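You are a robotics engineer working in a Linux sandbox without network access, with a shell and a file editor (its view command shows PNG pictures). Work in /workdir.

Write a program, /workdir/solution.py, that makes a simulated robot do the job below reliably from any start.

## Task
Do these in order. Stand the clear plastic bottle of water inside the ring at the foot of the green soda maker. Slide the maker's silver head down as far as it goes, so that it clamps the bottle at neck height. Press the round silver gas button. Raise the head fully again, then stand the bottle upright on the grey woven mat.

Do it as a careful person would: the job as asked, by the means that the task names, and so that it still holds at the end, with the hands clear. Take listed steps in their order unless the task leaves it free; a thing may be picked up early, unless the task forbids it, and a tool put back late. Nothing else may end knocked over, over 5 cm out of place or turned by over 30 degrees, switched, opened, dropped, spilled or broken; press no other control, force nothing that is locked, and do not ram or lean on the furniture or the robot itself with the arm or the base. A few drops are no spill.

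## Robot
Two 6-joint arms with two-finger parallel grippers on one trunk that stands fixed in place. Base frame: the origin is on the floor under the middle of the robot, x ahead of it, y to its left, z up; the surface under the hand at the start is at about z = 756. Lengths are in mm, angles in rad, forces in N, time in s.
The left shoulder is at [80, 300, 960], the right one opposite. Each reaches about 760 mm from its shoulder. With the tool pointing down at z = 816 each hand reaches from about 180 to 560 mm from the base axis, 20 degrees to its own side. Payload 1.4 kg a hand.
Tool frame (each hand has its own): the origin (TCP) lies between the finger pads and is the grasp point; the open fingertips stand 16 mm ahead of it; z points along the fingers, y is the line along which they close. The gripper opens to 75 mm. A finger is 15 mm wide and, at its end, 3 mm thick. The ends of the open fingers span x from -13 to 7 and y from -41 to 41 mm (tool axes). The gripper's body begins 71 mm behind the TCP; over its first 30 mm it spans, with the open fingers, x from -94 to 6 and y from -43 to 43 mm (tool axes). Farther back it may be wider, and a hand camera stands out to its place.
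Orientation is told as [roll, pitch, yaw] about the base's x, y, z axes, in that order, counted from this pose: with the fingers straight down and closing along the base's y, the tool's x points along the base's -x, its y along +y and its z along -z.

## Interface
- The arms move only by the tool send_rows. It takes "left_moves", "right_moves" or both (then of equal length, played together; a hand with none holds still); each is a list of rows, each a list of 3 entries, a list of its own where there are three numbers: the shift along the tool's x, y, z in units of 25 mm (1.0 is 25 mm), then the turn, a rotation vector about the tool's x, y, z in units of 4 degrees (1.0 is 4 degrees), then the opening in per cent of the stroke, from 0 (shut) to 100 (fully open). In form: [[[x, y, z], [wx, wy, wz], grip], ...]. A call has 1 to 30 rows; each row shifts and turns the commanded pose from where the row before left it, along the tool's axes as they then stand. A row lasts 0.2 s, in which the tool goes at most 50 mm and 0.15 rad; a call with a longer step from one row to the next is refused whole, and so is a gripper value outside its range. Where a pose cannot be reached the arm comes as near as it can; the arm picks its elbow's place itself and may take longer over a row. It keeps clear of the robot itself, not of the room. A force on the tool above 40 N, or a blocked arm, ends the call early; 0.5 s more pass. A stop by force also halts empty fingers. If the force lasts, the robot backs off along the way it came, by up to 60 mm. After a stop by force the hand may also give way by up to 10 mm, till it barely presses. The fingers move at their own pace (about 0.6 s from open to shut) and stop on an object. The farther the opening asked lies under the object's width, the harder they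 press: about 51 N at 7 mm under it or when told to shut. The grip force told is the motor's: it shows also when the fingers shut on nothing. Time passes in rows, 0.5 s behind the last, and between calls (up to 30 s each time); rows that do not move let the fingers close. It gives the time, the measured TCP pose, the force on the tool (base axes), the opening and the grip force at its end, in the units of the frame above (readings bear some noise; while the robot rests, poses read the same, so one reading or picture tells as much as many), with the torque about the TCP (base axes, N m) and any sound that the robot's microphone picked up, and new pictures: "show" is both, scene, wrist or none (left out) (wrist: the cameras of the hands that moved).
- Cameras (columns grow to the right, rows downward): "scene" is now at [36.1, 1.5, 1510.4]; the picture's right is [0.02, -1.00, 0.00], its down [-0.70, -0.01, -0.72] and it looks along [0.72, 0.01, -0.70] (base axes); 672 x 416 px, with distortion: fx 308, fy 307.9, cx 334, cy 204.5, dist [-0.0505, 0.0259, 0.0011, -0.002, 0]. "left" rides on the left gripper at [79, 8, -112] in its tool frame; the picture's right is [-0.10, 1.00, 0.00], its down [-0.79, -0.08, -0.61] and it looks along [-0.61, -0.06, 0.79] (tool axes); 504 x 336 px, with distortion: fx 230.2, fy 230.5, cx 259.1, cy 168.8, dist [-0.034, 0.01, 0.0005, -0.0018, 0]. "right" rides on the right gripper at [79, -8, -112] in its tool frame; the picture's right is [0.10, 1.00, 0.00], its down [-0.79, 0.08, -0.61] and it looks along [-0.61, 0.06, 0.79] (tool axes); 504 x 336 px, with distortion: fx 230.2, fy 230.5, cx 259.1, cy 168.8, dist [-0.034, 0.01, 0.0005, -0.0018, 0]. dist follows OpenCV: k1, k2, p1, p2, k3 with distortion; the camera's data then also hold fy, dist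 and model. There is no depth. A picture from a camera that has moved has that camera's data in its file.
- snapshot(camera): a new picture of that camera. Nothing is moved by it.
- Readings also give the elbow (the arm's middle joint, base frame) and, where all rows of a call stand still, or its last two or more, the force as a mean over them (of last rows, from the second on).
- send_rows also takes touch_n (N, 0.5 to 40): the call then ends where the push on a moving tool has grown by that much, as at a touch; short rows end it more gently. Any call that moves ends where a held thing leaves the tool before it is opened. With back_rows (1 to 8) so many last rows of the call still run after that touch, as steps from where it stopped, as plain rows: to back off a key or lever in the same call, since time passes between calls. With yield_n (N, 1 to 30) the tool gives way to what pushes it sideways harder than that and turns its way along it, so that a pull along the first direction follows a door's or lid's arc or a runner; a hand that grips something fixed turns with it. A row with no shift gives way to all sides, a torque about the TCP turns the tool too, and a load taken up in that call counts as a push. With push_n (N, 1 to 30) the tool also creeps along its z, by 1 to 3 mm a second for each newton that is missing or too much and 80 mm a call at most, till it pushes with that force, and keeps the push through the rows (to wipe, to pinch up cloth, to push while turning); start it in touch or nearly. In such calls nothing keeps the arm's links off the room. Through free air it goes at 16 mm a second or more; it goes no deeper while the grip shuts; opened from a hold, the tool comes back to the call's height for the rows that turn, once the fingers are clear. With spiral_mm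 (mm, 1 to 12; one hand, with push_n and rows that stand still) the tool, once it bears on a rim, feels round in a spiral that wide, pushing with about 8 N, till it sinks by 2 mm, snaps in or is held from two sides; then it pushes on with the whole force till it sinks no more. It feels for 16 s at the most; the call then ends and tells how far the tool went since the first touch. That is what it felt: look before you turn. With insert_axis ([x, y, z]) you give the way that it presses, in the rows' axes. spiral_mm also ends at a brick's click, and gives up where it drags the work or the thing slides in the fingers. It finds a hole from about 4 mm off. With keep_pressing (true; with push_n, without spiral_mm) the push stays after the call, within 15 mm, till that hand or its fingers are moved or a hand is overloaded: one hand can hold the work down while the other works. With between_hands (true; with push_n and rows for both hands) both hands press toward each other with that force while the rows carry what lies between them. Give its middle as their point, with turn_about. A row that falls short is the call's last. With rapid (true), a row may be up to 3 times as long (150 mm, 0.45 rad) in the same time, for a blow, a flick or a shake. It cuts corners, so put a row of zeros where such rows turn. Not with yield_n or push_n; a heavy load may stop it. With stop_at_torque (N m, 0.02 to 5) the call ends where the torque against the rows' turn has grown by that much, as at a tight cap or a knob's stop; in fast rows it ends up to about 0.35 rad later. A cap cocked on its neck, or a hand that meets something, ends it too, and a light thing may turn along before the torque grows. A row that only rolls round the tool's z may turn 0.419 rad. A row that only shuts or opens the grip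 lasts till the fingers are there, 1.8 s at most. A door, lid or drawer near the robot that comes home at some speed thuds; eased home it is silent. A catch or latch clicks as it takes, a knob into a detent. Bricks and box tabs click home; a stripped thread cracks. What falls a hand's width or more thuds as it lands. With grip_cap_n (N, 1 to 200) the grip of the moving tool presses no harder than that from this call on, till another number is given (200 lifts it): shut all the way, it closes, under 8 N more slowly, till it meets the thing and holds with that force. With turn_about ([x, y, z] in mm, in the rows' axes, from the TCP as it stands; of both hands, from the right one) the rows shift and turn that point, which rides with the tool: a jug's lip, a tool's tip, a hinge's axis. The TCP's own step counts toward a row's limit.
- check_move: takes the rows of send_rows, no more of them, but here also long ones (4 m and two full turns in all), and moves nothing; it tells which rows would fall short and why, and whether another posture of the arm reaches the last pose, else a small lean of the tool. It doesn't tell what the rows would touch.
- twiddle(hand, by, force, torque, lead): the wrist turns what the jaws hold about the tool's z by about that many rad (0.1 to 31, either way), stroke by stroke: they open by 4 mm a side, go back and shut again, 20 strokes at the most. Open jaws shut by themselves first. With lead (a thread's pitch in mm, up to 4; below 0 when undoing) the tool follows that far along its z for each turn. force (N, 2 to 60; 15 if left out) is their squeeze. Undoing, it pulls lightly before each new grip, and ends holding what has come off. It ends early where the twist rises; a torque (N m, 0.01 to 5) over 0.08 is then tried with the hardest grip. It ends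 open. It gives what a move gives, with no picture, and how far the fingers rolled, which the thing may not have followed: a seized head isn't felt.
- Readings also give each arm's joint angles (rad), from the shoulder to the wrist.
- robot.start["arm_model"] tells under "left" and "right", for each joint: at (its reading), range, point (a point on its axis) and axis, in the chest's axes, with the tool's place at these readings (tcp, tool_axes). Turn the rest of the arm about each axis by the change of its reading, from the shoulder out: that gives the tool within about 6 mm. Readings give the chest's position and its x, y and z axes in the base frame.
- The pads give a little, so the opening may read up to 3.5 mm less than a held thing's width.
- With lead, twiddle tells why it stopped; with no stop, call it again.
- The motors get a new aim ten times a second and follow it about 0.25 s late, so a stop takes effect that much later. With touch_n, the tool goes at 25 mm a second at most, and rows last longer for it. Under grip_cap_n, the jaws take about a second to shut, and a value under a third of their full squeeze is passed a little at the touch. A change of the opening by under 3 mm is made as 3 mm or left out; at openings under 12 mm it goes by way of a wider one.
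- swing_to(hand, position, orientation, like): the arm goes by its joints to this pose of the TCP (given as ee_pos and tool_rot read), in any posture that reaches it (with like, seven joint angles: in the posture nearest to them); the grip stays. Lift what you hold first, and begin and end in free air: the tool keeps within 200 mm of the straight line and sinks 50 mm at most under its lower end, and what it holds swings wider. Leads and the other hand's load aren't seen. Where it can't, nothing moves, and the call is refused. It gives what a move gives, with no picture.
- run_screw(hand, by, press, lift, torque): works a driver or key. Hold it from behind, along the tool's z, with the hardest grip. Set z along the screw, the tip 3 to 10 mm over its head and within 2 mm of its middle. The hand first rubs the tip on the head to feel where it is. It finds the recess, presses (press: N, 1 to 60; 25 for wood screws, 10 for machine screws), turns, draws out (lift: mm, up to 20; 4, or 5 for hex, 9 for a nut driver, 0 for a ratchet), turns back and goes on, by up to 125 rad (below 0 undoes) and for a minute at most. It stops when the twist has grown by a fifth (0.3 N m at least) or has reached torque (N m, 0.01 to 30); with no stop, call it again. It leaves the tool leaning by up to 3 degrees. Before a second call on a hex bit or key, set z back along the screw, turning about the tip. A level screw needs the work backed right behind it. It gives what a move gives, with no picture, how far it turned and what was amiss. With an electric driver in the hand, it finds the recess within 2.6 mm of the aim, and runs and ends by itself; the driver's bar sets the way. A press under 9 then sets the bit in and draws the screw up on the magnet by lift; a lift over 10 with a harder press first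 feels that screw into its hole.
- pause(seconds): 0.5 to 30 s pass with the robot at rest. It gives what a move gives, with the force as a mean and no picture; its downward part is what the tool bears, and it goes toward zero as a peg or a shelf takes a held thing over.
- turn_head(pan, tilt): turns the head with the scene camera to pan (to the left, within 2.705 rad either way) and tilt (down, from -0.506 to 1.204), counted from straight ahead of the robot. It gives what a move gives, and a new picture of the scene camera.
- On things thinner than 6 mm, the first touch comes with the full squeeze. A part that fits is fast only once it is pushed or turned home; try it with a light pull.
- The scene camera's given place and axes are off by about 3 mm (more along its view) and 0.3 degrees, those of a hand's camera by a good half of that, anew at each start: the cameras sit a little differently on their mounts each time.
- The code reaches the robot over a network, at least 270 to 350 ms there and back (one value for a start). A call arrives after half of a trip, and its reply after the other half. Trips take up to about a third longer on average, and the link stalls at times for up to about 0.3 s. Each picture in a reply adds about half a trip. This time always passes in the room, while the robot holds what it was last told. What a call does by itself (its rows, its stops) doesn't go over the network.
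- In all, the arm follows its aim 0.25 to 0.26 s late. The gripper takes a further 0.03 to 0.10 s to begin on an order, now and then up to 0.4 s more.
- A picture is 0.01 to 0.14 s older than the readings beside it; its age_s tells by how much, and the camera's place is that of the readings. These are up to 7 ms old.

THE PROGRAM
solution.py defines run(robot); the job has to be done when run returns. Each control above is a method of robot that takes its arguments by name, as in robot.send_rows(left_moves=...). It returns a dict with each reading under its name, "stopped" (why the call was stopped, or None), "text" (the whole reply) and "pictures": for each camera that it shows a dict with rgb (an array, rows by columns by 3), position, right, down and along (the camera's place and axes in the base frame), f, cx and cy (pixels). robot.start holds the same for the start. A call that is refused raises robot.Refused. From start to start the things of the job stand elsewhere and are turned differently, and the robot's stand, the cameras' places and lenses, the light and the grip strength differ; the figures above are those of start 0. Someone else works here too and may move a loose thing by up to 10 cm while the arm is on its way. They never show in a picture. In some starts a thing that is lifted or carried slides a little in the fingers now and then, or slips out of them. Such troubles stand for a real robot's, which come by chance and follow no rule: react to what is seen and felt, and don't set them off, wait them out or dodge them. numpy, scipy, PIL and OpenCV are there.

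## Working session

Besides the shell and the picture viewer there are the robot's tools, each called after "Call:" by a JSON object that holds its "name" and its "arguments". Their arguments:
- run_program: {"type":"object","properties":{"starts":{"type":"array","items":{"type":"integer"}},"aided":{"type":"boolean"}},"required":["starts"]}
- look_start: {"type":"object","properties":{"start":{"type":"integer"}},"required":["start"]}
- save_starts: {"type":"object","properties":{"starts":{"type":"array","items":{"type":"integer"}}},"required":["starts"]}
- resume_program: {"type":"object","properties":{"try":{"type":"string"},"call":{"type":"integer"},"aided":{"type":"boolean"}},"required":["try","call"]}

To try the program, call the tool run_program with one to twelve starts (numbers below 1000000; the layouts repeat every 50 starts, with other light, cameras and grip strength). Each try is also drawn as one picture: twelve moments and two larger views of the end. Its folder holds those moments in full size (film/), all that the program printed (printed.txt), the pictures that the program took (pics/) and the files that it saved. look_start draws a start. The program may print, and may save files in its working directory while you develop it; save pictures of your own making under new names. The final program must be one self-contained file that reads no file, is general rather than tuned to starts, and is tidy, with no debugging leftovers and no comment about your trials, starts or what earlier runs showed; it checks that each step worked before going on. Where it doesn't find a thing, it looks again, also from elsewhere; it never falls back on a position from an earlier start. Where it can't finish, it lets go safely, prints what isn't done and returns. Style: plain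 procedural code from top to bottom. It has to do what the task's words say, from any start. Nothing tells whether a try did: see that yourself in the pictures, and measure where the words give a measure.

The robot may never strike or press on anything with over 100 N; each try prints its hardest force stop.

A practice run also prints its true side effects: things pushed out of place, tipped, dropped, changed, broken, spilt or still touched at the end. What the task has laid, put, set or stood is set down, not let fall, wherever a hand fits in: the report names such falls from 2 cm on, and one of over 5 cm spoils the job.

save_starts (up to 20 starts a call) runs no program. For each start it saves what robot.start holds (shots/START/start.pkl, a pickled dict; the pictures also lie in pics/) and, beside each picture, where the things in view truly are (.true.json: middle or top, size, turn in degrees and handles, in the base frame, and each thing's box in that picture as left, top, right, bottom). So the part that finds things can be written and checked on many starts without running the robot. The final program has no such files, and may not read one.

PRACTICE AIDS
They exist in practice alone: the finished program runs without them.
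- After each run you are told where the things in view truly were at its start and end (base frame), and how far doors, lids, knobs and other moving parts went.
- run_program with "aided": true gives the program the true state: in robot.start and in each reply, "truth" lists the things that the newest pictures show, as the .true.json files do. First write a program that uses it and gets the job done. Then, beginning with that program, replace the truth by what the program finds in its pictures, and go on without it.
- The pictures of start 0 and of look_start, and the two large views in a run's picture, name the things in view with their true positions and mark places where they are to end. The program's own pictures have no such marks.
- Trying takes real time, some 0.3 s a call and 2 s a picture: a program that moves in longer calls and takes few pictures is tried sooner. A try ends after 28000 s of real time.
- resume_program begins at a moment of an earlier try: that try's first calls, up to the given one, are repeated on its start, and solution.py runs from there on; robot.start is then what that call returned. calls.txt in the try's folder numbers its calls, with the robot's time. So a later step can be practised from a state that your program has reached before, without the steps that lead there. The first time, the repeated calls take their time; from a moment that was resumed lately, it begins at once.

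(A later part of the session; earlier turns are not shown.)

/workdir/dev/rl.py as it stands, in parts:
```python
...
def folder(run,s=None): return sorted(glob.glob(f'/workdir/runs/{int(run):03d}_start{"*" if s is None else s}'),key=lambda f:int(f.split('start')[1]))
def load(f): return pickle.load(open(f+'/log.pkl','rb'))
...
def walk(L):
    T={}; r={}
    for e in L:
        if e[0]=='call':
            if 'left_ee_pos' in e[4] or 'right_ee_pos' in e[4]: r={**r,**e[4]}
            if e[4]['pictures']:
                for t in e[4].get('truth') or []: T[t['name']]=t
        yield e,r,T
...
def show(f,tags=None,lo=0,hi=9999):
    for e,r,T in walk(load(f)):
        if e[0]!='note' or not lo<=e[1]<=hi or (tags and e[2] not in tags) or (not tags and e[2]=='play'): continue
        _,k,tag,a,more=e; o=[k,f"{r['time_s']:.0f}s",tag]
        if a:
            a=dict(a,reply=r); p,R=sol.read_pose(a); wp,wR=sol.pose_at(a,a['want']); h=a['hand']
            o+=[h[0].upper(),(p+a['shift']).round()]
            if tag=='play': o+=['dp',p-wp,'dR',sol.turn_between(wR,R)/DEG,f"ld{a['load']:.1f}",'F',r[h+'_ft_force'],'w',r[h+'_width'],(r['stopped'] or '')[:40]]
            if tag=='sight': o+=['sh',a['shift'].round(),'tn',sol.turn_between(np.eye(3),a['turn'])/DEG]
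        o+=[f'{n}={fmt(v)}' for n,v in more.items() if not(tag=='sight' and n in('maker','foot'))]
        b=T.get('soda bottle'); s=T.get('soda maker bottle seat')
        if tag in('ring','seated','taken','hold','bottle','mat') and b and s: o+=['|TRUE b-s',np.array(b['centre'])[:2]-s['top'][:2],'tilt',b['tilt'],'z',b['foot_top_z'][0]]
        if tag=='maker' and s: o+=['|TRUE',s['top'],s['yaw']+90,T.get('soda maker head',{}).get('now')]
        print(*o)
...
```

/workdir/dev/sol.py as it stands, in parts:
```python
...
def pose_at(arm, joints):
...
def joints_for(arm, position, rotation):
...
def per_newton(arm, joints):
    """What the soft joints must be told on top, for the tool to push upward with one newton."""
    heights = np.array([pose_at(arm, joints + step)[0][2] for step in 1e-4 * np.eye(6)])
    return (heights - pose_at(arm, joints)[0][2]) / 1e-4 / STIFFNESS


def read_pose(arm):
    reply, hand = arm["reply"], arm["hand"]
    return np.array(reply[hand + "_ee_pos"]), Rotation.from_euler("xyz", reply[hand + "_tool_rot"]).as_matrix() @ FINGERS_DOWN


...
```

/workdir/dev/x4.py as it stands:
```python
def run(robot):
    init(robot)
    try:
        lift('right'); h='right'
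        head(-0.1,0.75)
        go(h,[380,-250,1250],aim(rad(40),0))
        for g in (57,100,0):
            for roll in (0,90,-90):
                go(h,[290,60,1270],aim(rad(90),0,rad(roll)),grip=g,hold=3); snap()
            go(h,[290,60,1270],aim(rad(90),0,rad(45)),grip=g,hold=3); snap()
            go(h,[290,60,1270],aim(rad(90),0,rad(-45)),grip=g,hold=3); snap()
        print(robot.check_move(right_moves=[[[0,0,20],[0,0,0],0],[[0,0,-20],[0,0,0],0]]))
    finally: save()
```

```bash
cd /workdir/dev; cat > y1.py <<'E'
from rl import *
import sys
np.set_printoptions(precision=0,suppress=True,linewidth=220)
f=folder(sys.argv[1],sys.argv[2])[0]; lo,hi=int(sys.argv[3]),int(sys.argv[4])
L=load(f); calls={e[1]:e for e in L if e[0]=='call'}
for e,r,T in walk(L):
    if e[0]=='note' and e[2]=='play' and lo<=e[1]<=hi:
        a=dict(e[3],reply=r); h=a['hand']; q=sol.joints_for(a,*sol.read_pose(a))
        c=calls[e[1]]; n=len(c[3][h+'_moves'])
        lag=np.linalg.norm(sol.pose_at(a,a['sent'])[0]-sol.read_pose(a)[0])
        print(e[1],h[0],n,'ld',round(a['load'],1),'sent',a['sent']*1000,'res',(a['sent']-q-a['load']*sol.per_newton(a,a['want']))*1000,'trim',a['trim']*1000,'lag',round(lag),'F',r[h+'_ft_force'],c[4]['text'][:70].replace('\n',' '))
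E
python y1.py 13 0 110 262
```

```text
110 r 4 ld 0.0 sent [ -324.   161.  2559. -1157.  1021.   -26.] res [  6.  10. -17.   4.  -7.   7.] trim [  8. -10. -12.  12. -12.  -3.] lag 4 F [-3.7, 0.1, 0.8] time_s: 187.6 left_ee_pos: [328.9, 576.6, 1302.4] left_tool_rot: [2.98
111 r 2 ld 0.0 sent [ -326.   177.  2555. -1163.  1025.   -18.] res [  5.   1. -18.   9.  -4.   1.] trim [  6.   6. -16.   6.  -8.   5.] lag 6 F [-3.0, 1.3, 1.8] time_s: 188.9 left_ee_pos: [329.0, 576.5, 1302.5] left_tool_rot: [2.98
112 r 2 ld 0.0 sent [ -327.   173.  2553. -1161.  1028.   -21.] res [  5.  -2. -15.   8.  -4.   1.] trim [  5.   2. -18.   8.  -5.   1.] lag 5 F [-1.7, 0.6, -0.5] time_s: 190.2 left_ee_pos: [328.9, 576.5, 1302.5] left_tool_rot: [2.98
113 r 3 ld 0.0 sent [ -327.   173.  2553. -1161.  1028.   -21.] res [  4.  -3. -14.   9.  -5.   1.] trim [  5.   2. -18.   8.  -5.   1.] lag 5 F [-2.1, 1.0, -0.1] time_s: 192.1 left_ee_pos: [328.9, 576.5, 1302.5] left_tool_rot: [2.98
115 r 7 ld 6.2 sent [ -332.    72.  2520. -1163.  1033.   -23.] res [  3.  -8. -16.   2.  -6.  11.] trim [ 0.  0. -0.  0. -0.  0.] lag 42 F [2.1, 0.9, -11.1] time_s: 195.0 left_ee_pos: [328.9, 576.4, 1302.6] left_tool_rot: [2.99
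116 r 2 ld 6.2 sent [ -330.    65.  2508. -1162.  1029.   -14.] res [  2.  -7. -21.   1.  -4.  12.] trim [  2.  -7. -13.   1.  -5.   9.] lag 44 F [-0.5, 0.4, -9.9] time_s: 196.3 left_ee_pos: [328.9, 576.4, 1302.6] left_tool_rot: [2.99
118 r 11 ld 6.2 sent [   54.  -158.  2739. -1174.   733.   -24.] res [ 0. -7. -3. -1.  3.  2.] trim [0. 0. 0. 0. 0. 0.] lag 46 F [3.8, -1.1, -6.2] time_s: 200.5 left_ee_pos: [328.9, 576.4, 1302.7] left_tool_rot: [2.99
119 r 2 ld 6.2 sent [   54.  -163.  2737. -1174.   736.   -22.] res [ 1. -7. -6.  1. -2.  1.] trim [ 0. -5. -2. -0.  3.  2.] lag 47 F [0.5, -1.4, -2.5] time_s: 201.8 left_ee_pos: [328.8, 576.4, 1302.7] left_tool_rot: [2.99
120 r 1 ld 6.2 sent [   54.  -163.  2737. -1174.   736.   -22.] res [ 3. -9. -6.  4. -3. -1.] trim [ 0. -5. -2. -0.  3.  2.] lag 47 F [0.6, 0.5, -6.0] time_s: 202.9 left_ee_pos: [328.9, 576.4, 1302.7] left_tool_rot: [3.0,
121 r 4 ld 6.2 sent [    7.  -225.  2768. -1226.   778.    38.] res [ -4.  -2.  -1. -20.   8.  10.] trim [ 0. -5. -2. -0.  3.  2.] lag 46 F [7.3, 1.5, -8.1] time_s: 205.0 left_ee_pos: [328.9, 576.4, 1302.8] left_tool_rot: [3.00
123 r 6 ld 6.2 sent [  136.   -70.  2639. -1248.   647.    23.] res [  2.   6. -23.   6.  -2.  -0.] trim [ 0. -0. -0. -0.  0.  0.] lag 53 F [-6.1, -0.9, -3.0] time_s: 208.0 left_ee_pos: [328.8, 576.4, 1302.8] left_tool_rot: [3.00
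124 r 2 ld 6.2 sent [  138.   -65.  2621. -1243.   645.    23.] res [  4.   8. -20.   7.  -7.  -0.] trim [  1.   4. -18.   5.  -2.  -0.] lag 52 F [-2.3, -1.4, -7.4] time_s: 209.3 left_ee_pos: [328.8, 576.4, 1302.8] left_tool_rot: [3.00
126 r 6 ld 6.2 sent [  237.    61.  2497. -1241.   548.    14.] res [  2.   7. -22.   7.  -6.  -2.] trim [ 0.  0. -0.  0. -0. -0.] lag 58 F [-3.6, -2.2, -5.6] time_s: 212.3 left_ee_pos: [328.8, 576.4, 1302.9] left_tool_rot: [3.00
127 r 2 ld 6.2 sent [  238.    67.  2479. -1236.   543.    12.] res [  2.  12. -23.   1.  -2.  -1.] trim [  1.   6. -18.   5.  -5.  -2.] lag 58 F [-3.6, -1.2, -6.1] time_s: 213.5 left_ee_pos: [328.8, 576.4, 1302.9] left_tool_rot: [3.01
129 r 8 ld 6.2 sent [  317.   208.  2323. -1220.   468.     8.] res [  4.   9. -24.   9.  -7.  -4.] trim [ 0.  0. -0.  0. -0. -0.] lag 62 F [-5.6, -3.1, -3.4] time_s: 216.9 left_ee_pos: [328.8, 576.4, 1302.9] left_tool_rot: [3.01
130 r 2 ld 6.2 sent [  320.   215.  2304. -1212.   462.     5.] res [ -2.  12. -26.   9.   5.  -6.] trim [  3.   7. -19.   8.  -5.  -3.] lag 62 F [-4.7, -2.8, -5.3] time_s: 218.2 left_ee_pos: [328.8, 576.4, 1303.0] left_tool_rot: [3.01
131 r 2 ld 6.2 sent [  316.   219.  2298. -1211.   470.     3.] res [ -1.  10. -22.   2.   4.  -3.] trim [ -1.  11. -25.   9.   3.  -5.] lag 63 F [-6.4, -1.9, -2.7] time_s: 219.5 left_ee_pos: [328.8, 576.4, 1303.0] left_tool_rot: [3.01
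133 r 2 ld 6.2 sent [  314.   230.  2282. -1207.   473.     3.] res [ -3.   7. -24.   8.   2.  -3.] trim [ -1.  11. -25.   9.   3.  -5.] lag 64 F [-8.2, -2.0, -5.7] time_s: 221.7 left_ee_pos: [328.8, 576.4, 1303.0] left_tool_rot: [3.01
134 r 2 ld 6.2 sent [  312.   227.  2283. -1207.   472.     4.] res [ -3.   4. -21.   6.  -1.  -2.] trim [ -2.   8. -24.   8.   2.  -4.] lag 65 F [-4.0, -1.3, -6.4] time_s: 223.0 left_ee_pos: [328.8, 576.4, 1303.0] left_tool_rot: [3.01
136 r 6 ld 6.2 sent [  311.   293.  2318. -1308.   473.     4.] res [-4. 15.  5.  6. -2. -3.] trim [ -2.   8. -24.   8.   2.  -4.] lag 47 F [0.9, 0.9, -1.3] time_s: 226.0 left_ee_pos: [328.7, 576.4, 1303.0] left_tool_rot: [3.02
137 r 7 ld 0.0 sent [  314.   322.  2373. -1190.   474.     9.] res [-2.  5.  3. 39. -4. -3.] trim [-0.  0. -0.  0.  0. -0.] lag 12 F [2.6, 0.4, 2.4] time_s: 228.3 left_ee_pos: [328.7, 576.3, 1303.0] left_tool_rot: [3.02
139 r 7 ld 6.2 sent [  325.   192.  2344. -1224.   460.     7.] res [  3. -17.   1.  13.  -2.  -1.] trim [-0.  0. -0.  0.  0. -0.] lag 62 F [7.0, 2.2, -10.6] time_s: 231.4 left_ee_pos: [328.7, 576.2, 1303.0] left_tool_rot: [3.02
140 r 2 ld 6.2 sent [  327.   179.  2345. -1214.   459.     6.] res [  1. -15.  -2.  10.  -2.  -1.] trim [  2. -13.   1.  10.  -1.  -1.] lag 64 F [4.4, 1.0, -8.4] time_s: 232.7 left_ee_pos: [328.7, 576.3, 1303.0] left_tool_rot: [3.02
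141 r 2 ld 6.2 sent [  326.   177.  2342. -1214.   458.     7.] res [ -0. -13.  -6.   3.  -1.  -1.] trim [  1. -15.  -1.  10.  -2.  -1.] lag 66 F [3.5, 0.8, -9.0] time_s: 234.0 left_ee_pos: [328.7, 576.3, 1303.0] left_tool_rot: [3.02
142 r 2 ld 6.2 sent [  325.   179.  2339. -1220.   459.     7.] res [ -1. -11.  -9.  -4.  -2.  -1.] trim [ -0. -13.  -5.   4.  -1.  -1.] lag 68 F [1.1, -0.3, -8.6] time_s: 235.3 left_ee_pos: [328.7, 576.3, 1303.0] left_tool_rot: [3.03
144 r 3 ld 6.2 sent [  322.   215.  2288. -1206.   462.     7.] res [ -3.  13. -17.  -0.   1.  -0.] trim [ -0. -13.  -5.   4.  -1.  -1.] lag 61 F [-6.9, -1.6, -4.9] time_s: 237.6 left_ee_pos: [328.7, 576.2, 1303.1] left_tool_rot: [3.03
145 r 2 ld 6.2 sent [  319.   235.  2278. -1209.   464.     7.] res [ -4.   9. -20.  -4.   0.  -0.] trim [ -3.   8. -15.   1.   0.  -0.] lag 65 F [-4.6, -1.2, -4.8] time_s: 238.9 left_ee_pos: [328.7, 576.2, 1303.1] left_tool_rot: [3.03
146 r 2 ld 6.2 sent [  319.   236.  2274. -1213.   463.     7.] res [ -4.   8. -19.  -7.   2.   0.] trim [ -3.   8. -19.  -3.   0.  -0.] lag 65 F [-4.3, -1.6, -5.7] time_s: 240.2 left_ee_pos: [328.7, 576.2, 1303.1] left_tool_rot: [3.03
148 r 2 ld 6.2 sent [  314.   222.  2294. -1218.   468.     8.] res [ -4.  -6.   1. -11.  -0.   0.] trim [ -3.   8. -19.  -3.   0.  -0.] lag 64 F [1.9, 1.8, -6.1] time_s: 242.4 left_ee_pos: [328.7, 576.2, 1303.1] left_tool_rot: [3.03
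149 r 2 ld 6.2 sent [  313.   210.  2310. -1225.   468.     8.] res [ -5. -16.   4. -17.  -0.   1.] trim [-4. -3. -3. -9. -0.  0.] lag 69 F [4.1, 2.3, -7.5] time_s: 243.7 left_ee_pos: [328.7, 576.2, 1303.1] left_tool_rot: [3.03
150 r 2 ld 6.2 sent [  312.   200.  2315. -1231.   468.     8.] res [ -5. -15.  -1. -14.   4.   1.] trim [ -5. -13.   2. -16.  -0.   0.] lag 69 F [4.2, 2.4, -7.4] time_s: 245.0 left_ee_pos: [328.7, 576.2, 1303.1] left_tool_rot: [3.03
151 r 2 ld 6.2 sent [  312.   199.  2313. -1230.   471.     8.] res [ -7. -13.  -3. -16.   9.   1.] trim [ -5. -14.  -0. -14.   3.   1.] lag 70 F [4.3, 2.5, -7.3] time_s: 246.3 left_ee_pos: [328.7, 576.2, 1303.1] left_tool_rot: [3.03
153 r 2 ld 6.2 sent [  313.   204.  2306. -1228.   471.     8.] res [ -6.  -9. -10. -14.   7.   1.] trim [ -5. -14.  -0. -14.   3.   1.] lag 70 F [2.2, 1.2, -6.3] time_s: 248.4 left_ee_pos: [328.7, 576.2, 1303.1] left_tool_rot: [3.04
154 r 2 ld 6.2 sent [  312.   208.  2299. -1228.   474.     9.] res [ -7.  -4. -17. -14.  12.   2.] trim [ -5. -10.  -8. -14.   7.   1.] lag 71 F [0.6, 0.4, -6.9] time_s: 249.7 left_ee_pos: [328.7, 576.2, 1303.1] left_tool_rot: [3.04
155 r 2 ld 6.2 sent [  311.   213.  2291. -1228.   478.     9.] res [ -5.  -0. -20.  -9.   3.   2.] trim [ -7.  -5. -16. -14.  11.   2.] lag 69 F [-3.4, -0.5, -6.7] time_s: 251.0 left_ee_pos: [328.7, 576.2, 1303.1] left_tool_rot: [3.04
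156 r 2 ld 6.2 sent [  313.   217.  2287. -1224.   472.    10.] res [ -4.   4. -17. -10.   2.   3.] trim [ -5.  -1. -19. -10.   5.   2.] lag 67 F [-5.4, -0.4, -6.4] time_s: 252.3 left_ee_pos: [328.7, 576.2, 1303.1] left_tool_rot: [3.04
158 r 6 ld 6.2 sent [  312.   287.  2317. -1322.   472.    10.] res [-4. 13. -1. -9.  1.  2.] trim [ -5.  -1. -19. -10.   5.   2.] lag 54 F [0.3, 0.1, -1.3] time_s: 255.3 left_ee_pos: [328.6, 576.2, 1303.2] left_tool_rot: [3.04
159 r 7 ld 0.0 sent [  317.   325.  2366. -1185.   470.     8.] res [-2. 11.  6. 18. -2. -3.] trim [-0. -0. -0. -0.  0.  0.] lag 12 F [1.8, -0.1, 4.0] time_s: 257.6 left_ee_pos: [328.7, 576.2, 1303.2] left_tool_rot: [3.04
161 r 7 ld 6.2 sent [  330.   192.  2341. -1222.   455.     7.] res [  2. -14.  -2.  29.  -4.  -1.] trim [-0. -0. -0. -0.  0.  0.] lag 59 F [3.3, 0.8, -11.4] time_s: 261.1 left_ee_pos: [328.6, 576.2, 1303.2] left_tool_rot: [3.04
163 r 3 ld 6.2 sent [  323.   225.  2296. -1210.   462.     7.] res [ -4.  12. -24.  15.   5.   0.] trim [-0. -0. -0. -0.  0.  0.] lag 61 F [-4.1, -0.5, -5.1] time_s: 263.5 left_ee_pos: [328.6, 576.2, 1303.2] left_tool_rot: [3.05
164 r 2 ld 6.2 sent [  320.   234.  2277. -1199.   466.     8.] res [ -5.   7. -25.  20.   2.   0.] trim [ -3.   9. -19.  12.   4.   0.] lag 62 F [-5.1, -1.6, -8.7] time_s: 264.8 left_ee_pos: [328.6, 576.2, 1303.2] left_tool_rot: [3.05
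165 r 2 ld 6.2 sent [  319.   233.  2272. -1192.   465.     8.] res [ -4.   8. -24.  17.  -1.  -0.] trim [ -5.   8. -24.  18.   3.   0.] lag 62 F [-3.7, -1.2, -5.7] time_s: 266.1 left_ee_pos: [328.6, 576.2, 1303.2] left_tool_rot: [3.05
167 r 2 ld 6.2 sent [  309.   233.  2272. -1192.   474.     8.] res [ -5.   6. -22.  18.   2.  -2.] trim [ -5.   8. -24.  18.   3.   0.] lag 62 F [-3.6, -0.9, -4.8] time_s: 268.2 left_ee_pos: [328.6, 576.2, 1303.2] left_tool_rot: [3.05
169 r 6 ld 6.2 sent [  311.   305.  2298. -1288.   473.     8.] res [ -6.  24.  -1.  32.   0. -13.] trim [ -5.   8. -24.  18.   3.   0.] lag 41 F [0.8, 0.2, -1.4] time_s: 271.2 left_ee_pos: [328.6, 576.2, 1303.2] left_tool_rot: [3.05
170 r 7 ld 0.0 sent [  315.   334.  2351. -1180.   473.     9.] res [ -5.  14.   7.  38.   1. -15.] trim [-0.  0. -0.  0.  0.  0.] lag 18 F [2.8, 1.3, 3.6] time_s: 273.5 left_ee_pos: [328.6, 576.2, 1303.2] left_tool_rot: [3.05
172 r 7 ld 6.2 sent [  341.   223.  2299. -1211.   444.     6.] res [  3. -10. -11.  34.  -2.  -2.] trim [-0.  0. -0.  0.  0.  0.] lag 61 F [1.7, -1.0, -8.6] time_s: 276.7 left_ee_pos: [328.6, 576.2, 1303.2] left_tool_rot: [3.05
173 r 2 ld 6.2 sent [  343.   215.  2290. -1184.   443.     5.] res [  1.  -6. -14.  31.   7.  -0.] trim [ 2. -8. -9. 28. -1. -1.] lag 62 F [1.9, -0.9, -4.5] time_s: 278.0 left_ee_pos: [328.5, 576.2, 1303.2] left_tool_rot: [3.05
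175 r 4 ld 6.2 sent [  330.   270.  2210. -1161.   455.     6.] res [ -5.  20. -37.  19.  -8.  -2.] trim [ 2. -8. -9. 28. -1. -1.] lag 64 F [-10.3, -3.7, -6.3] time_s: 280.6 left_ee_pos: [328.6, 576.2, 1303.3] left_tool_rot: [3.06
176 r 2 ld 6.2 sent [  325.   292.  2188. -1167.   450.     5.] res [ -7.  22. -29.  14. -24.  -2.] trim [ -3.  14. -31.  21.  -6.  -2.] lag 61 F [-9.9, -3.4, -4.9] time_s: 281.9 left_ee_pos: [328.6, 576.2, 1303.3] left_tool_rot: [3.06
177 r 2 ld 6.2 sent [  322.   298.  2189. -1173.   437.     5.] res [-10.  21. -29.  26. -37.  -3.] trim [ -6.  20. -30.  15. -20.  -2.] lag 60 F [-11.0, -1.5, -3.1] time_s: 283.3 left_ee_pos: [328.6, 576.2, 1303.3] left_tool_rot: [3.06
178 r 2 ld 6.2 sent [  319.   299.  2190. -1164.   423.     5.] res [-12.  21. -28.  33. -49.  -3.] trim [ -9.  21. -29.  24. -34.  -2.] lag 59 F [-10.0, -2.0, -2.7] time_s: 284.5 left_ee_pos: [328.6, 576.2, 1303.3] left_tool_rot: [3.06
180 r 2 ld 6.2 sent [  325.   287.  2206. -1169.   417.     4.] res [ -8.  11. -13.  30. -53.  -4.] trim [ -9.  21. -29.  24. -34.  -2.] lag 57 F [-3.0, -1.9, -3.5] time_s: 286.8 left_ee_pos: [328.6, 576.2, 1303.3] left_tool_rot: [3.06
181 r 2 ld 6.2 sent [  326.   279.  2219. -1164.   411.     3.] res [ -7.   2.  -3.  36. -59.  -5.] trim [ -8.  13. -16.  29. -40.  -4.] lag 56 F [-2.0, -1.1, -4.1] time_s: 288.1 left_ee_pos: [328.6, 576.2, 1303.3] left_tool_rot: [3.06
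182 r 2 ld 6.2 sent [  327.   271.  2230. -1158.   411.     2.] res [-12.  -4.  -5.  47. -50.  -6.] trim [ -7.   4.  -5.  35. -40.  -5.] lag 57 F [-0.3, -0.7, -6.2] time_s: 289.4 left_ee_pos: [328.6, 576.2, 1303.3] left_tool_rot: [3.06
183 r 2 ld 6.2 sent [  323.   264.  2230. -1153.   411.     1.] res [-15.  -9.  -6.  53. -50.  -6.] trim [-11.  -2.  -5.  40. -40.  -5.] lag 59 F [1.0, 2.2, -8.6] time_s: 290.7 left_ee_pos: [328.6, 576.2, 1303.3] left_tool_rot: [3.06
185 r 6 ld 6.2 sent [  330.   331.  2257. -1246.   404.     1.] res [-10.  30.   2.  42. -49. -18.] trim [-11.  -2.  -5.  40. -40.  -5.] lag 39 F [-1.0, 0.3, -1.2] time_s: 293.8 left_ee_pos: [328.6, 576.2, 1303.3] left_tool_rot: [3.06
186 r 7 ld 0.0 sent [  341.   371.  2293. -1158.   447.     7.] res [ -5.  17.  -1.  37.  -8. -25.] trim [-0. -0. -0.  0. -0. -0.] lag 17 F [1.2, -0.5, 3.3] time_s: 296.0 left_ee_pos: [328.5, 576.2, 1303.3] left_tool_rot: [3.07
188 r 3 ld 0.0 sent [  341.   371.  2293. -1158.   447.     7.] res [ -1.  19.  -0.  37. -13. -27.] trim [-0. -0. -0.  0. -0. -0.] lag 18 F [0.8, -0.7, -0.6] time_s: 299.0 left_ee_pos: [328.6, 576.2, 1303.3] left_tool_rot: [3.07
189 r 9 ld 0.0 sent [  154.    91.  2685. -1278.   634.    22.] res [   0. -117.  -18.  186.  -10.  -35.] trim [-0. -0. -0.  0. -0. -0.] lag 12 F [4.9, 2.0, -4.3] time_s: 301.7 left_ee_pos: [328.5, 576.2, 1303.3] left_tool_rot: [3.07
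192 r 6 ld 0.0 sent [ 154. -301. 2337. -537.  634.   22.] res [  28.   -4. -100.  162.  -37.  -39.] trim [-0. -0. -0.  0. -0. -0.] lag 15 F [-0.7, 1.0, -3.2] time_s: 306.2 left_ee_pos: [328.5, 576.1, 1303.3] left_tool_rot: [3.07
193 r 3 ld 0.0 sent [ 187. -403. 2167.   13.  544. -130.] res [  46.   28. -117.  135.  -67.  -32.] trim [-0. -0. -0.  0. -0. -0.] lag 17 F [-2.7, -0.2, -5.2] time_s: 307.7 left_ee_pos: [328.6, 576.1, 1303.3] left_tool_rot: [3.07
194 r 2 ld 0.0 sent [ 187. -403. 2167.   13.  544. -130.] res [  47.   28. -115.  134.  -71.  -30.] trim [-0. -0. -0.  0. -0. -0.] lag 17 F [-0.5, -0.3, -1.9] time_s: 309.0 left_ee_pos: [328.5, 576.1, 1303.3] left_tool_rot: [3.07
195 r 2 ld 0.0 sent [ 225. -381. 2127.   53.  504. -154.] res [  43.   47. -117.  125.  -63.  -28.] trim [ 38.  22. -40.  40. -40. -24.] lag 15 F [-2.8, -1.4, -2.0] time_s: 310.2 left_ee_pos: [328.5, 576.1, 1303.3] left_tool_rot: [3.07
196 r 2 ld 0.0 sent [ 227. -363. 2127.   53.  504. -157.] res [  37.   45. -117.  125.  -52.  -28.] trim [ 40.  40. -40.  40. -40. -27.] lag 14 F [-1.9, -2.3, -3.3] time_s: 311.5 left_ee_pos: [328.5, 576.1, 1303.3] left_tool_rot: [3.07
197 r 2 ld 0.0 sent [ 225. -363. 2127.   53.  504. -158.] res [  40.   45. -116.  124.  -57.  -29.] trim [ 38.  40. -40.  40. -40. -28.] lag 14 F [-2.8, -0.2, -2.4] time_s: 312.8 left_ee_pos: [328.5, 576.1, 1303.3] left_tool_rot: [3.07
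198 r 1 ld 0.0 sent [ 225. -363. 2127.   53.  504. -158.] res [  39.   45. -115.  123.  -56.  -29.] trim [ 38.  40. -40.  40. -40. -28.] lag 14 F [-2.9, -0.3, -1.3] time_s: 314.0 left_ee_pos: [328.5, 576.1, 1303.3] left_tool_rot: [3.07
199 r 2 ld 0.0 sent [ 208. -347. 2117.   42.  527. -148.] res [  36.   38. -114.  116.  -60.  -20.] trim [ 38.  40. -40.  40. -40. -28.] lag 16 F [-2.5, 1.2, -2.3] time_s: 315.9 left_ee_pos: [328.5, 576.1, 1303.3] left_tool_rot: [3.08
200 r 2 ld 0.0 sent [ 207. -348. 2117.   42.  527. -142.] res [  36.   36. -109.  116.  -59.  -16.] trim [ 37.  39. -40.  40. -40. -22.] lag 14 F [1.4, 1.6, 0.7] time_s: 317.3 left_ee_pos: [328.5, 576.1, 1303.3] left_tool_rot: [3.08
201 r 2 ld 0.0 sent [ 207. -350. 2117.   42.  527. -137.] res [  35.   35. -110.  118.  -56.  -14.] trim [ 36.  37. -40.  40. -40. -17.] lag 15 F [-1.3, 0.9, -0.5] time_s: 318.6 left_ee_pos: [328.5, 576.1, 1303.3] left_tool_rot: [3.08
202 r 2 ld 0.0 sent [ 206. -351. 2117.   42.  527. -135.] res [  38.   33. -109.  116.  -61.  -13.] trim [ 35.  35. -40.  40. -40. -14.] lag 15 F [0.0, 1.6, -0.4] time_s: 319.9 left_ee_pos: [328.5, 576.1, 1303.3] left_tool_rot: [3.08
203 r 1 ld 0.0 sent [ 206. -351. 2117.   42.  527. -135.] res [  38.   32. -108.  116.  -62.  -13.] trim [ 35.  35. -40.  40. -40. -14.] lag 15 F [-0.5, 0.5, -1.8] time_s: 321.0 left_ee_pos: [328.5, 576.1, 1303.3] left_tool_rot: [3.08
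204 r 2 ld 0.0 sent [ 162. -343. 2142.   -6.  593. -142.] res [ 30.  39. -97. 121. -45. -22.] trim [ 35.  35. -40.  40. -40. -14.] lag 9 F [-0.8, 0.6, 1.5] time_s: 322.9 left_ee_pos: [328.5, 576.1, 1303.3] left_tool_rot: [3.08
205 r 2 ld 0.0 sent [ 158. -340. 2142.   -6.  593. -148.] res [ 30.  35. -99. 126. -48. -27.] trim [ 31.  38. -40.  40. -40. -20.] lag 10 F [-0.7, 0.6, 1.7] time_s: 324.2 left_ee_pos: [328.5, 576.1, 1303.3] left_tool_rot: [3.08
206 r 2 ld 0.0 sent [ 158. -342. 2142.   -6.  593. -153.] res [  32.   34. -102.  131.  -50.  -33.] trim [ 30.  36. -40.  40. -40. -26.] lag 10 F [0.3, 1.6, 1.7] time_s: 325.5 left_ee_pos: [328.5, 576.1, 1303.3] left_tool_rot: [3.08
207 r 2 ld 0.0 sent [ 159. -344. 2142.   -6.  593. -159.] res [  34.   33. -104.  126.  -55.  -32.] trim [ 32.  34. -40.  40. -40. -32.] lag 12 F [-2.2, 0.2, -0.4] time_s: 326.8 left_ee_pos: [328.5, 576.1, 1303.3] left_tool_rot: [3.08
208 r 1 ld 0.0 sent [ 159. -344. 2142.   -6.  593. -159.] res [  34.   33. -104.  126.  -55.  -32.] trim [ 32.  34. -40.  40. -40. -32.] lag 12 F [-2.4, 0.7, -0.3] time_s: 327.9 left_ee_pos: [328.5, 576.1, 1303.3] left_tool_rot: [3.08
209 r 2 ld 0.0 sent [ 161. -354. 2150.   -2.  589. -162.] res [ 35.  24. -99. 133. -61. -33.] trim [ 32.  34. -40.  40. -40. -32.] lag 11 F [2.4, 0.8, 1.8] time_s: 329.7 left_ee_pos: [328.5, 576.1, 1303.3] left_tool_rot: [3.08
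210 r 2 ld 0.0 sent [ 164. -362. 2150.   -2.  589. -163.] res [ 36.  23. -98. 130. -60. -33.] trim [ 35.  26. -40.  40. -40. -33.] lag 11 F [1.6, 1.3, -0.5] time_s: 331.0 left_ee_pos: [328.5, 576.1, 1303.3] left_tool_rot: [3.08
211 r 2 ld 0.0 sent [ 165. -364. 2150.   -2.  589. -164.] res [ 37.  23. -99. 132. -61. -35.] trim [ 36.  24. -40.  40. -40. -33.] lag 11 F [1.2, 0.4, 1.4] time_s: 332.3 left_ee_pos: [328.5, 576.1, 1303.3] left_tool_rot: [3.08
212 r 2 ld 0.0 sent [ 166. -364. 2150.   -2.  589. -165.] res [ 38.  26. -99. 133. -62. -36.] trim [ 37.  24. -40.  40. -40. -34.] lag 10 F [3.4, -0.6, 0.7] time_s: 333.6 left_ee_pos: [328.5, 576.1, 1303.3] left_tool_rot: [3.08
213 r 1 ld 0.0 sent [ 166. -364. 2150.   -2.  589. -165.] res [  37.   27. -101.  133.  -59.  -37.] trim [ 37.  24. -40.  40. -40. -34.] lag 11 F [2.7, -0.3, 1.1] time_s: 334.7 left_ee_pos: [328.5, 576.1, 1303.3] left_tool_rot: [3.08
214 r 3 ld 0.0 sent [ 166. -364. 2150.   -2.  589. -165.] res [  39.   30. -103.  132.  -60.  -30.] trim [ 37.  24. -40.  40. -40. -34.] lag 11 F [0.7, 1.2, 0.0] time_s: 337.2 left_ee_pos: [328.5, 576.1, 1303.3] left_tool_rot: [3.09
215 r 2 ld 0.0 sent [ 166. -358. 2045.   97.  589. -165.] res [  38.   34. -118.  128.  -59.  -29.] trim [ 37.  24. -40.  40. -40. -34.] lag 16 F [0.3, 0.3, -3.3] time_s: 338.5 left_ee_pos: [328.5, 576.1, 1303.3] left_tool_rot: [3.09
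216 r 6 ld 0.0 sent [ 344.   97. 1650.   31.  413. -100.] res [  19.   62. -134.  130.  -35.  -13.] trim [ 0.  0. -0.  0. -0. -0.] lag 14 F [-3.5, -3.2, -1.4] time_s: 340.6 left_ee_pos: [328.4, 576.2, 1303.3] left_tool_rot: [3.09
217 r 2 ld 0.0 sent [ 359.  137. 1610.   71.  385. -110.] res [  20.   58. -125.  127.  -40.  -21.] trim [ 15.  40. -40.  40. -28. -10.] lag 11 F [-8.6, -3.5, -4.9] time_s: 341.9 left_ee_pos: [328.5, 576.2, 1303.3] left_tool_rot: [3.09
218 r 2 ld 0.0 sent [ 363.  137. 1610.   71.  376. -119.] res [  21.   55. -120.  125.  -44.  -24.] trim [ 19.  40. -40.  40. -38. -19.] lag 11 F [-3.2, -0.8, -2.1] time_s: 343.1 left_ee_pos: [328.5, 576.1, 1303.3] left_tool_rot: [3.09
219 r 2 ld 0.0 sent [ 364.  137. 1610.   71.  373. -123.] res [  21.   53. -117.  123.  -44.  -22.] trim [ 20.  40. -40.  40. -40. -23.] lag 10 F [0.3, -0.9, -0.1] time_s: 344.4 left_ee_pos: [328.5, 576.1, 1303.3] left_tool_rot: [3.09
220 r 5 ld 0.0 sent [ 364.  136. 1729.  -48.  373. -123.] res [ 20.  48. -78. 120. -43. -22.] trim [ 20.  40. -40.  40. -40. -23.] lag 16 F [0.1, -0.8, 3.7] time_s: 346.3 left_ee_pos: [328.5, 576.1, 1303.3] left_tool_rot: [3.09
221 r 10 ld -2.5 sent [ 364.  152. 1744.    0.  371. -123.] res [ 12.  40. -81. 138. -33. -15.] trim [ 20.  40. -40.  40. -40. -23.] lag 37 F [0.1, -0.6, 4.3] time_s: 349.2 left_ee_pos: [328.5, 576.1, 1303.3] left_tool_rot: [3.09
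222 r 12 ld -2.5 sent [ 364.  151. 1735.    9.  371. -123.] res [ 14.  39. -88. 146. -37. -14.] trim [ 20.  40. -40.  40. -40. -23.] lag 35 F [0.2, 0.5, 2.7] time_s: 352.5 left_ee_pos: [328.5, 576.1, 1303.3] left_tool_rot: [3.09
223 r 14 ld -2.5 sent [ 364.  151. 1734.   10.  371. -123.] res [ 14.  31. -82. 151. -39. -10.] trim [ 20.  40. -40.  40. -40. -23.] lag 35 F [3.9, 0.7, 3.9] time_s: 356.2 left_ee_pos: [328.5, 576.1, 1303.3] left_tool_rot: [3.1,
224 r 16 ld -2.5 sent [ 364.  151. 1735.    9.  371. -123.] res [   9.    1. -100.   55.  -30.  -17.] trim [ 20.  40. -40.  40. -40. -23.] lag 10 F [3.2, 0.4, 0.7] time_s: 360.3 left_ee_pos: [328.5, 576.1, 1303.3] left_tool_rot: [3.10
225 r 17 ld -2.5 sent [ 364.  173. 1887. -165.  371. -123.] res [  7.   5. -69. 126. -30. -13.] trim [ 20.  40. -40.  40. -40. -23.] lag 24 F [1.5, 0.6, 0.6] time_s: 364.6 left_ee_pos: [328.5, 576.1, 1303.3] left_tool_rot: [3.10
226 r 4 ld 0.0 sent [ 344.  116. 1903. -242.  413. -100.] res [  9.   5. -72. 109. -27. -13.] trim [ 0.  0. -0.  0. -0. -0.] lag 7 F [3.7, 2.0, 1.0] time_s: 366.2 left_ee_pos: [328.5, 576.1, 1303.3] left_tool_rot: [3.10
227 r 4 ld 0.0 sent [ 344.   97. 1650.   31.  413. -100.] res [  16.   31. -117.  125.  -33.  -13.] trim [ 0.  0. -0.  0. -0. -0.] lag 14 F [-0.3, 0.2, -4.2] time_s: 368.0 left_ee_pos: [328.5, 576.1, 1303.3] left_tool_rot: [3.10
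228 r 9 ld 0.0 sent [ 181. -270. 1978.   88.  573. -140.] res [  28.   33. -104.  136.  -48.  -31.] trim [ 0.  0. -0.  0. -0. -0.] lag 8 F [3.2, 1.6, 2.5] time_s: 370.7 left_ee_pos: [328.5, 576.1, 1303.3] left_tool_rot: [3.10
231 r 3 ld 0.0 sent [ 181. -250. 1833.  213.  573. -140.] res [  38.   51. -128.  129.  -59.  -28.] trim [ 0.  0. -0.  0. -0. -0.] lag 15 F [-2.0, 0.4, -2.1] time_s: 374.4 left_ee_pos: [328.5, 576.1, 1303.3] left_tool_rot: [3.10
232 r 5 ld 0.0 sent [ 124.  158. 1441.  205.  628. -155.] res [  21.   52. -122.  135.  -41.  -36.] trim [ 0.  0. -0.  0. -0. -0.] lag 9 F [-5.5, 1.1, -4.7] time_s: 376.3 left_ee_pos: [328.5, 576.1, 1303.3] left_tool_rot: [3.10
233 r 3 ld 0.0 sent [ 124.  158. 1441.  205.  628. -155.] res [  21.   51. -121.  135.  -41.  -35.] trim [ 0.  0. -0.  0. -0. -0.] lag 9 F [-4.8, 0.0, -2.7] time_s: 377.8 left_ee_pos: [328.5, 576.1, 1303.3] left_tool_rot: [3.10
234 r 2 ld 0.0 sent [ 124.  158. 1441.  205.  628. -155.] res [  22.   51. -120.  134.  -44.  -35.] trim [ 0.  0. -0.  0. -0. -0.] lag 9 F [-4.6, 0.6, -2.9] time_s: 379.1 left_ee_pos: [328.5, 576.1, 1303.3] left_tool_rot: [3.10
235 r 2 ld 0.0 sent [ 142.  198. 1401.  245.  592. -183.] res [  26.   54. -128.  136.  -47.  -34.] trim [ 18.  40. -40.  40. -36. -28.] lag 10 F [-8.0, -0.4, -4.7] time_s: 380.4 left_ee_pos: [328.4, 576.1, 1303.3] left_tool_rot: [3.10
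236 r 2 ld 0.0 sent [ 149.  198. 1401.  245.  588. -188.] res [  27.   53. -122.  126.  -47.  -35.] trim [ 24.  40. -40.  40. -40. -33.] lag 10 F [-5.2, -1.2, -3.0] time_s: 381.7 left_ee_pos: [328.5, 576.1, 1303.3] left_tool_rot: [3.10
237 r 2 ld 0.0 sent [ 151.  198. 1401.  245.  588. -189.] res [  28.   55. -124.  127.  -47.  -37.] trim [ 27.  40. -40.  40. -40. -34.] lag 11 F [-2.6, -1.0, -1.9] time_s: 383.0 left_ee_pos: [328.5, 576.1, 1303.3] left_tool_rot: [3.10
238 r 1 ld 0.0 sent [ 151.  198. 1401.  245.  588. -189.] res [  28.   54. -123.  127.  -48.  -36.] trim [ 27.  40. -40.  40. -40. -34.] lag 11 F [-3.2, -1.3, -2.0] time_s: 384.1 left_ee_pos: [328.5, 576.1, 1303.3] left_tool_rot: [3.11
239 r 2 ld 0.0 sent [ 155.  204. 1407.  219.  598. -192.] res [  26.   57. -116.  110.  -47.  -27.] trim [ 27.  40. -40.  40. -40. -34.] lag 12 F [-3.5, -1.2, -0.6] time_s: 385.7 left_ee_pos: [328.5, 576.1, 1303.3] left_tool_rot: [3.11
240 r 2 ld 0.0 sent [ 154.  204. 1407.  219.  598. -187.] res [  25.   57. -118.  116.  -43.  -24.] trim [ 26.  40. -40.  40. -40. -29.] lag 11 F [-1.6, -1.2, 0.7] time_s: 387.0 left_ee_pos: [328.5, 576.1, 1303.3] left_tool_rot: [3.11
241 r 2 ld 0.0 sent [ 153.  204. 1407.  219.  598. -183.] res [  23.   57. -118.  115.  -42.  -22.] trim [ 25.  40. -40.  40. -40. -25.] lag 11 F [-2.6, -1.0, -1.5] time_s: 388.3 left_ee_pos: [328.5, 576.1, 1303.3] left_tool_rot: [3.11
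242 r 2 ld 0.0 sent [ 152.  204. 1407.  219.  598. -181.] res [  23.   57. -117.  115.  -44.  -19.] trim [ 24.  40. -40.  40. -40. -23.] lag 11 F [-1.5, -1.7, -0.6] time_s: 389.6 left_ee_pos: [328.5, 576.1, 1303.3] left_tool_rot: [3.11
243 r 1 ld 0.0 sent [ 152.  204. 1407.  219.  598. -181.] res [  23.   57. -117.  115.  -44.  -19.] trim [ 24.  40. -40.  40. -40. -23.] lag 11 F [-1.0, -0.7, -0.9] time_s: 390.6 left_ee_pos: [328.5, 576.1, 1303.3] left_tool_rot: [3.11
244 r 2 ld 0.0 sent [ 145.  221. 1377.  245.  619. -191.] res [  20.   57. -131.  131.  -42.  -29.] trim [ 24.  40. -40.  40. -40. -23.] lag 10 F [-6.0, 0.2, -3.7] time_s: 392.3 left_ee_pos: [328.5, 576.1, 1303.3] left_tool_rot: [3.11
245 r 2 ld 0.0 sent [ 142.  221. 1377.  245.  619. -196.] res [  19.   56. -130.  132.  -41.  -35.] trim [ 21.  40. -40.  40. -40. -28.] lag 10 F [-2.1, 0.2, -1.1] time_s: 393.6 left_ee_pos: [328.5, 576.1, 1303.3] left_tool_rot: [3.11
246 r 2 ld 0.0 sent [ 140.  221. 1377.  245.  619. -201.] res [  19.   55. -129.  135.  -44.  -37.] trim [ 19.  40. -40.  40. -40. -33.] lag 9 F [-1.2, 0.6, 0.6] time_s: 394.9 left_ee_pos: [328.5, 576.1, 1303.3] left_tool_rot: [3.11
247 r 2 ld 0.0 sent [ 140.  221. 1377.  245.  619. -204.] res [  21.   56. -129.  134.  -45.  -39.] trim [ 19.  40. -40.  40. -40. -36.] lag 10 F [-2.9, 0.8, -0.9] time_s: 396.2 left_ee_pos: [328.5, 576.1, 1303.3] left_tool_rot: [3.11
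248 r 1 ld 0.0 sent [ 140.  221. 1377.  245.  619. -204.] res [  22.   55. -126.  131.  -47.  -38.] trim [ 19.  40. -40.  40. -40. -36.] lag 10 F [-2.8, 0.6, -1.4] time_s: 397.3 left_ee_pos: [328.5, 576.1, 1303.3] left_tool_rot: [3.11
249 r 2 ld 0.0 sent [ 116.  242. 1361.  238.  676. -226.] res [  21.   52. -125.  129.  -43.  -35.] trim [ 19.  40. -40.  40. -40. -36.] lag 10 F [-3.9, -0.1, -3.7] time_s: 398.9 left_ee_pos: [328.5, 576.1, 1303.3] left_tool_rot: [3.11
250 r 2 ld 0.0 sent [ 118.  242. 1361.  238.  676. -225.] res [  22.   52. -124.  128.  -45.  -34.] trim [ 20.  40. -40.  40. -40. -36.] lag 10 F [-2.6, 0.0, -0.7] time_s: 400.2 left_ee_pos: [328.5, 576.1, 1303.3] left_tool_rot: [3.11
251 r 2 ld 0.0 sent [ 119.  242. 1361.  238.  676. -224.] res [  22.   52. -125.  128.  -44.  -34.] trim [ 22.  40. -40.  40. -40. -35.] lag 10 F [-2.2, 0.3, -1.6] time_s: 401.5 left_ee_pos: [328.5, 576.1, 1303.3] left_tool_rot: [3.11
252 r 2 ld 0.0 sent [ 119.  242. 1361.  238.  676. -224.] res [  22.   53. -128.  133.  -43.  -35.] trim [ 22.  40. -40.  40. -40. -34.] lag 10 F [1.5, 0.8, 1.6] time_s: 402.8 left_ee_pos: [328.5, 576.1, 1303.3] left_tool_rot: [3.11
253 r 1 ld 0.0 sent [ 119.  242. 1361.  238.  676. -224.] res [  22.   52. -125.  129.  -42.  -33.] trim [ 22.  40. -40.  40. -40. -34.] lag 10 F [-1.4, -1.2, 0.6] time_s: 403.9 left_ee_pos: [328.5, 576.1, 1303.3] left_tool_rot: [3.11
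254 r 8 ld 0.0 sent [ -71.  -53. 1664.  233.  878. -249.] res [  30.   18. -102.  147.  -54.  -46.] trim [ 0.  0. -0.  0. -0. -0.] lag 10 F [5.6, -1.1, 3.2] time_s: 406.7 left_ee_pos: [328.5, 576.0, 1303.3] left_tool_rot: [3.11
255 r 2 ld 0.0 sent [ -71.  -53. 1664.  233.  878. -249.] res [  30.   20. -104.  148.  -55.  -45.] trim [ 0.  0. -0.  0. -0. -0.] lag 10 F [2.4, 0.9, 1.3] time_s: 408.0 left_ee_pos: [328.5, 576.1, 1303.3] left_tool_rot: [3.11
256 r 7 ld 0.0 sent [ -71. -350. 1600.  300.    0.    0.] res [  69.   60. -154.  118.  -90.  -42.] trim [ 0.  0. -0.  0. -0. -0.] lag 23 F [-1.8, 0.4, -5.3] time_s: 410.5 left_ee_pos: [328.5, 576.0, 1303.3] left_tool_rot: [3.11
259 r 14 ld 0.0 sent [  94.  215. 1381.  210.  733. -188.] res [ -0.  20. -23.   3.  10.  -5.] trim [0. 0. 0. 0. 0. 0.] lag 4 F [-7.2, -0.5, -5.4] time_s: 416.9 left_ee_pos: [328.4, 576.1, 1303.3] left_tool_rot: [3.12
260 r 3 ld 0.0 sent [  94.  215. 1381.  210.  733. -188.] res [ -0.  18. -20.   2.   9.  -4.] trim [0. 0. 0. 0. 0. 0.] lag 4 F [-4.0, -0.6, -2.3] time_s: 418.3 left_ee_pos: [328.4, 576.1, 1303.3] left_tool_rot: [3.12
261 r 2 ld 0.0 sent [  94.  215. 1381.  210.  733. -188.] res [ -0.  19. -21.   2.  10.  -5.] trim [0. 0. 0. 0. 0. 0.] lag 4 F [-4.5, -0.7, -1.7] time_s: 419.6 left_ee_pos: [328.4, 576.1, 1303.3] left_tool_rot: [3.12
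262 r 2 ld 0.0 sent [  93.  230. 1365.  211.  741. -192.] res [ -2.  14. -16.   2.  10.  -4.] trim [ -0.  15. -16.   1.   8.  -4.] lag 3 F [-4.4, -1.3, -3.5] time_s: 420.9 left_ee_pos: [328.5, 576.1, 1303.3] left_tool_rot: [3.12
```

View /workdir/start0/pics/000_scene.png

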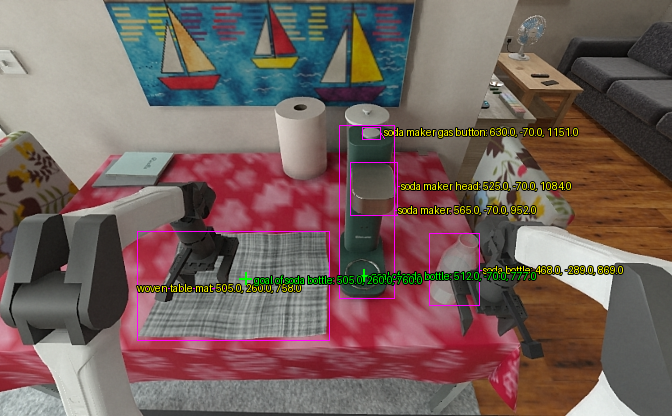

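```bash
cd /workdir/dev; python - <<'E'
from rl import *
L=load(folder(13,0)[0]); calls={e[1]:e for e in L if e[0]=='call'}
import re
for k in (186,188,189):
    c=calls[k]; t=c[4]['text']
    print(k,[l for l in t.split('\n') if not l.startswith('left')]); 
    print(np.array([r[0]+r[1]+[r[2]] for r in c[3]['right_moves']])*[25,25,25,4,4,4,1])
seen={}
for k,c in calls.items():
    for l in c[4]['text'].split('\n'):
        key=re.sub(r'[-\d.]+','#',l)[:90]
        seen.setdefault(key,[]).append(k)
for key,v in seen.items():
    if len(v)<100: print(key,v[:10])
E
```

```text
186 ['time_s: 296.0', 'right_ee_pos: [512.1, -58.1, 1003.6]', 'right_tool_rot: [-2.946, -1.462, -2.535]', 'right_ft_force: [1.2, -0.5, 3.3]', 'right_torque: [0.21, 0.26, 0.13]', 'right_width: 42.9', 'right_grasp_force: 49.0', 'right_joint angles: [0.346, 0.353, 0.0, 2.292, -1.192, 1.115, 0.031]', 'right_elbow: [165.0, -262.1, 1207.9]', "right joints allow a turn about the tool's z of: [1.92, -1.92]", 'chest position: [0.1, 0.1, 960.1]', 'chest axes: [[1.0, 0.0, 0.0001], [0.0, 1.0, 0.0], [-0.0001, 0.0, 1.0]]', 'head pan, tilt: [-0.347, 0.951]', 'stops so far: 2']
[[ 7.5  2.7 -1.7 -0.4  1.2  0.6  0. ]
 [ 7.5  2.6 -1.7 -0.4  1.2  0.6  0. ]
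 [ 7.5  2.6 -1.7 -0.4  1.2  0.6  0. ]
 [ 7.5  2.6 -1.6 -0.4  1.2  0.6  0. ]
 [ 7.5  2.6 -1.6 -0.4  1.2  0.6  0. ]
 [ 7.5  2.6 -1.5 -0.4  1.2  0.6  0. ]
 [ 7.5  2.6 -1.5 -0.4  1.2  0.6  0. ]]
188 ['time_s: 299.0', 'right_ee_pos: [512.3, -59.2, 1004.5]', 'right_tool_rot: [-2.963, -1.461, -2.517]', 'right_ft_force: [0.8, -0.7, -0.6]', 'right_mean force: [-0.2, -0.03, 0.0]', 'right_torque: [0.0, 0.0, -0.01]', 'right_width: 74.8', 'right_grasp_force: 0.0', 'right_joint angles: [0.344, 0.351, 0.0, 2.292, -1.194, 1.114, 0.035]', 'right_elbow: [164.0, -262.9, 1208.1]', "right hand out of reach, approached as far as the arm can: row 1 (row 1: the arm can't take that pose from this posture; short by 0.0 mm and 0.052 rad)", "right joints allow a turn about the tool's z of: [1.92, -1.92]", 'chest position: [0.2, 0.1, 960.1]', 'chest axes: [[1.0, 0.0, 0.0], [0.0, 1.0, 0.0], [0.0, 0.0, 1.0]]', 'head pan, tilt: [-0.347, 0.951]', 'stops so far: 2']
[[  0.   0.   0.   0.   0.   0. 100.]
 [  0.   0.   0.   0.   0.   0. 100.]
 [  0.   0.   0.   0.   0.   0. 100.]]
189 ['time_s: 301.7', 'right_ee_pos: [438.4, -138.3, 975.7]', 'right_tool_rot: [-2.957, -1.47, -2.526]', 'right_ft_force: [4.9, 2.0, -4.3]', 'right_torque: [-0.06, -0.01, -0.06]', 'right_width: 74.8', 'right_grasp_force: 0.1', 'right_joint angles: [0.152, 0.209, 0.0, 2.7, -1.464, 0.925, 0.058]', 'right_elbow: [134.0, -289.0, 1218.0]', "right joints allow a turn about the tool's z of: [0.873, -0.698]", 'chest position: [0.2, 0.1, 960.1]', 'chest axes: [[1.0, 0.0, 0.0], [0.0, 1.0, 0.0], [0.0, 0.0, 1.0]]', 'head pan, tilt: [-0.347, 0.951]', 'stops so far: 2']
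[[ -0.7  -0.2 -12.2   0.   -0.   -0.  100. ]
 [ -0.7  -0.2 -12.2   0.    0.    0.  100. ]
 [ -0.7  -0.2 -12.2  -0.   -0.   -0.  100. ]
 [ -0.7  -0.2 -12.2  -0.   -0.   -0.  100. ]
 [ -0.7  -0.2 -12.2   0.    0.    0.  100. ]
 [ -0.7  -0.2 -12.2  -0.   -0.   -0.  100. ]
 [ -0.7  -0.2 -12.2   0.   -0.   -0.  100. ]
 [ -0.7  -0.2 -12.2  -0.    0.    0.  100. ]
 [ -0.7  -0.2 -12.2  -0.    0.    0.  100. ]]
taken [10, 19, 23, 32, 41, 51, 60, 64, 72, 82]
left_mean force: [#, #, #] [12, 14, 18, 20, 22, 26, 31, 37, 40, 44]
right_mean force: [#, #, #] [12, 14, 18, 20, 22, 26, 31, 37, 40, 44]
stopped in row # (left hand): the arm was blocked; the commanded pose is now the measured  [42, 83, 336]
right hand out of reach, approached as far as the arm can: row # (row #: the arm can't tak [188]
heard: click [225, 268, 297]
```

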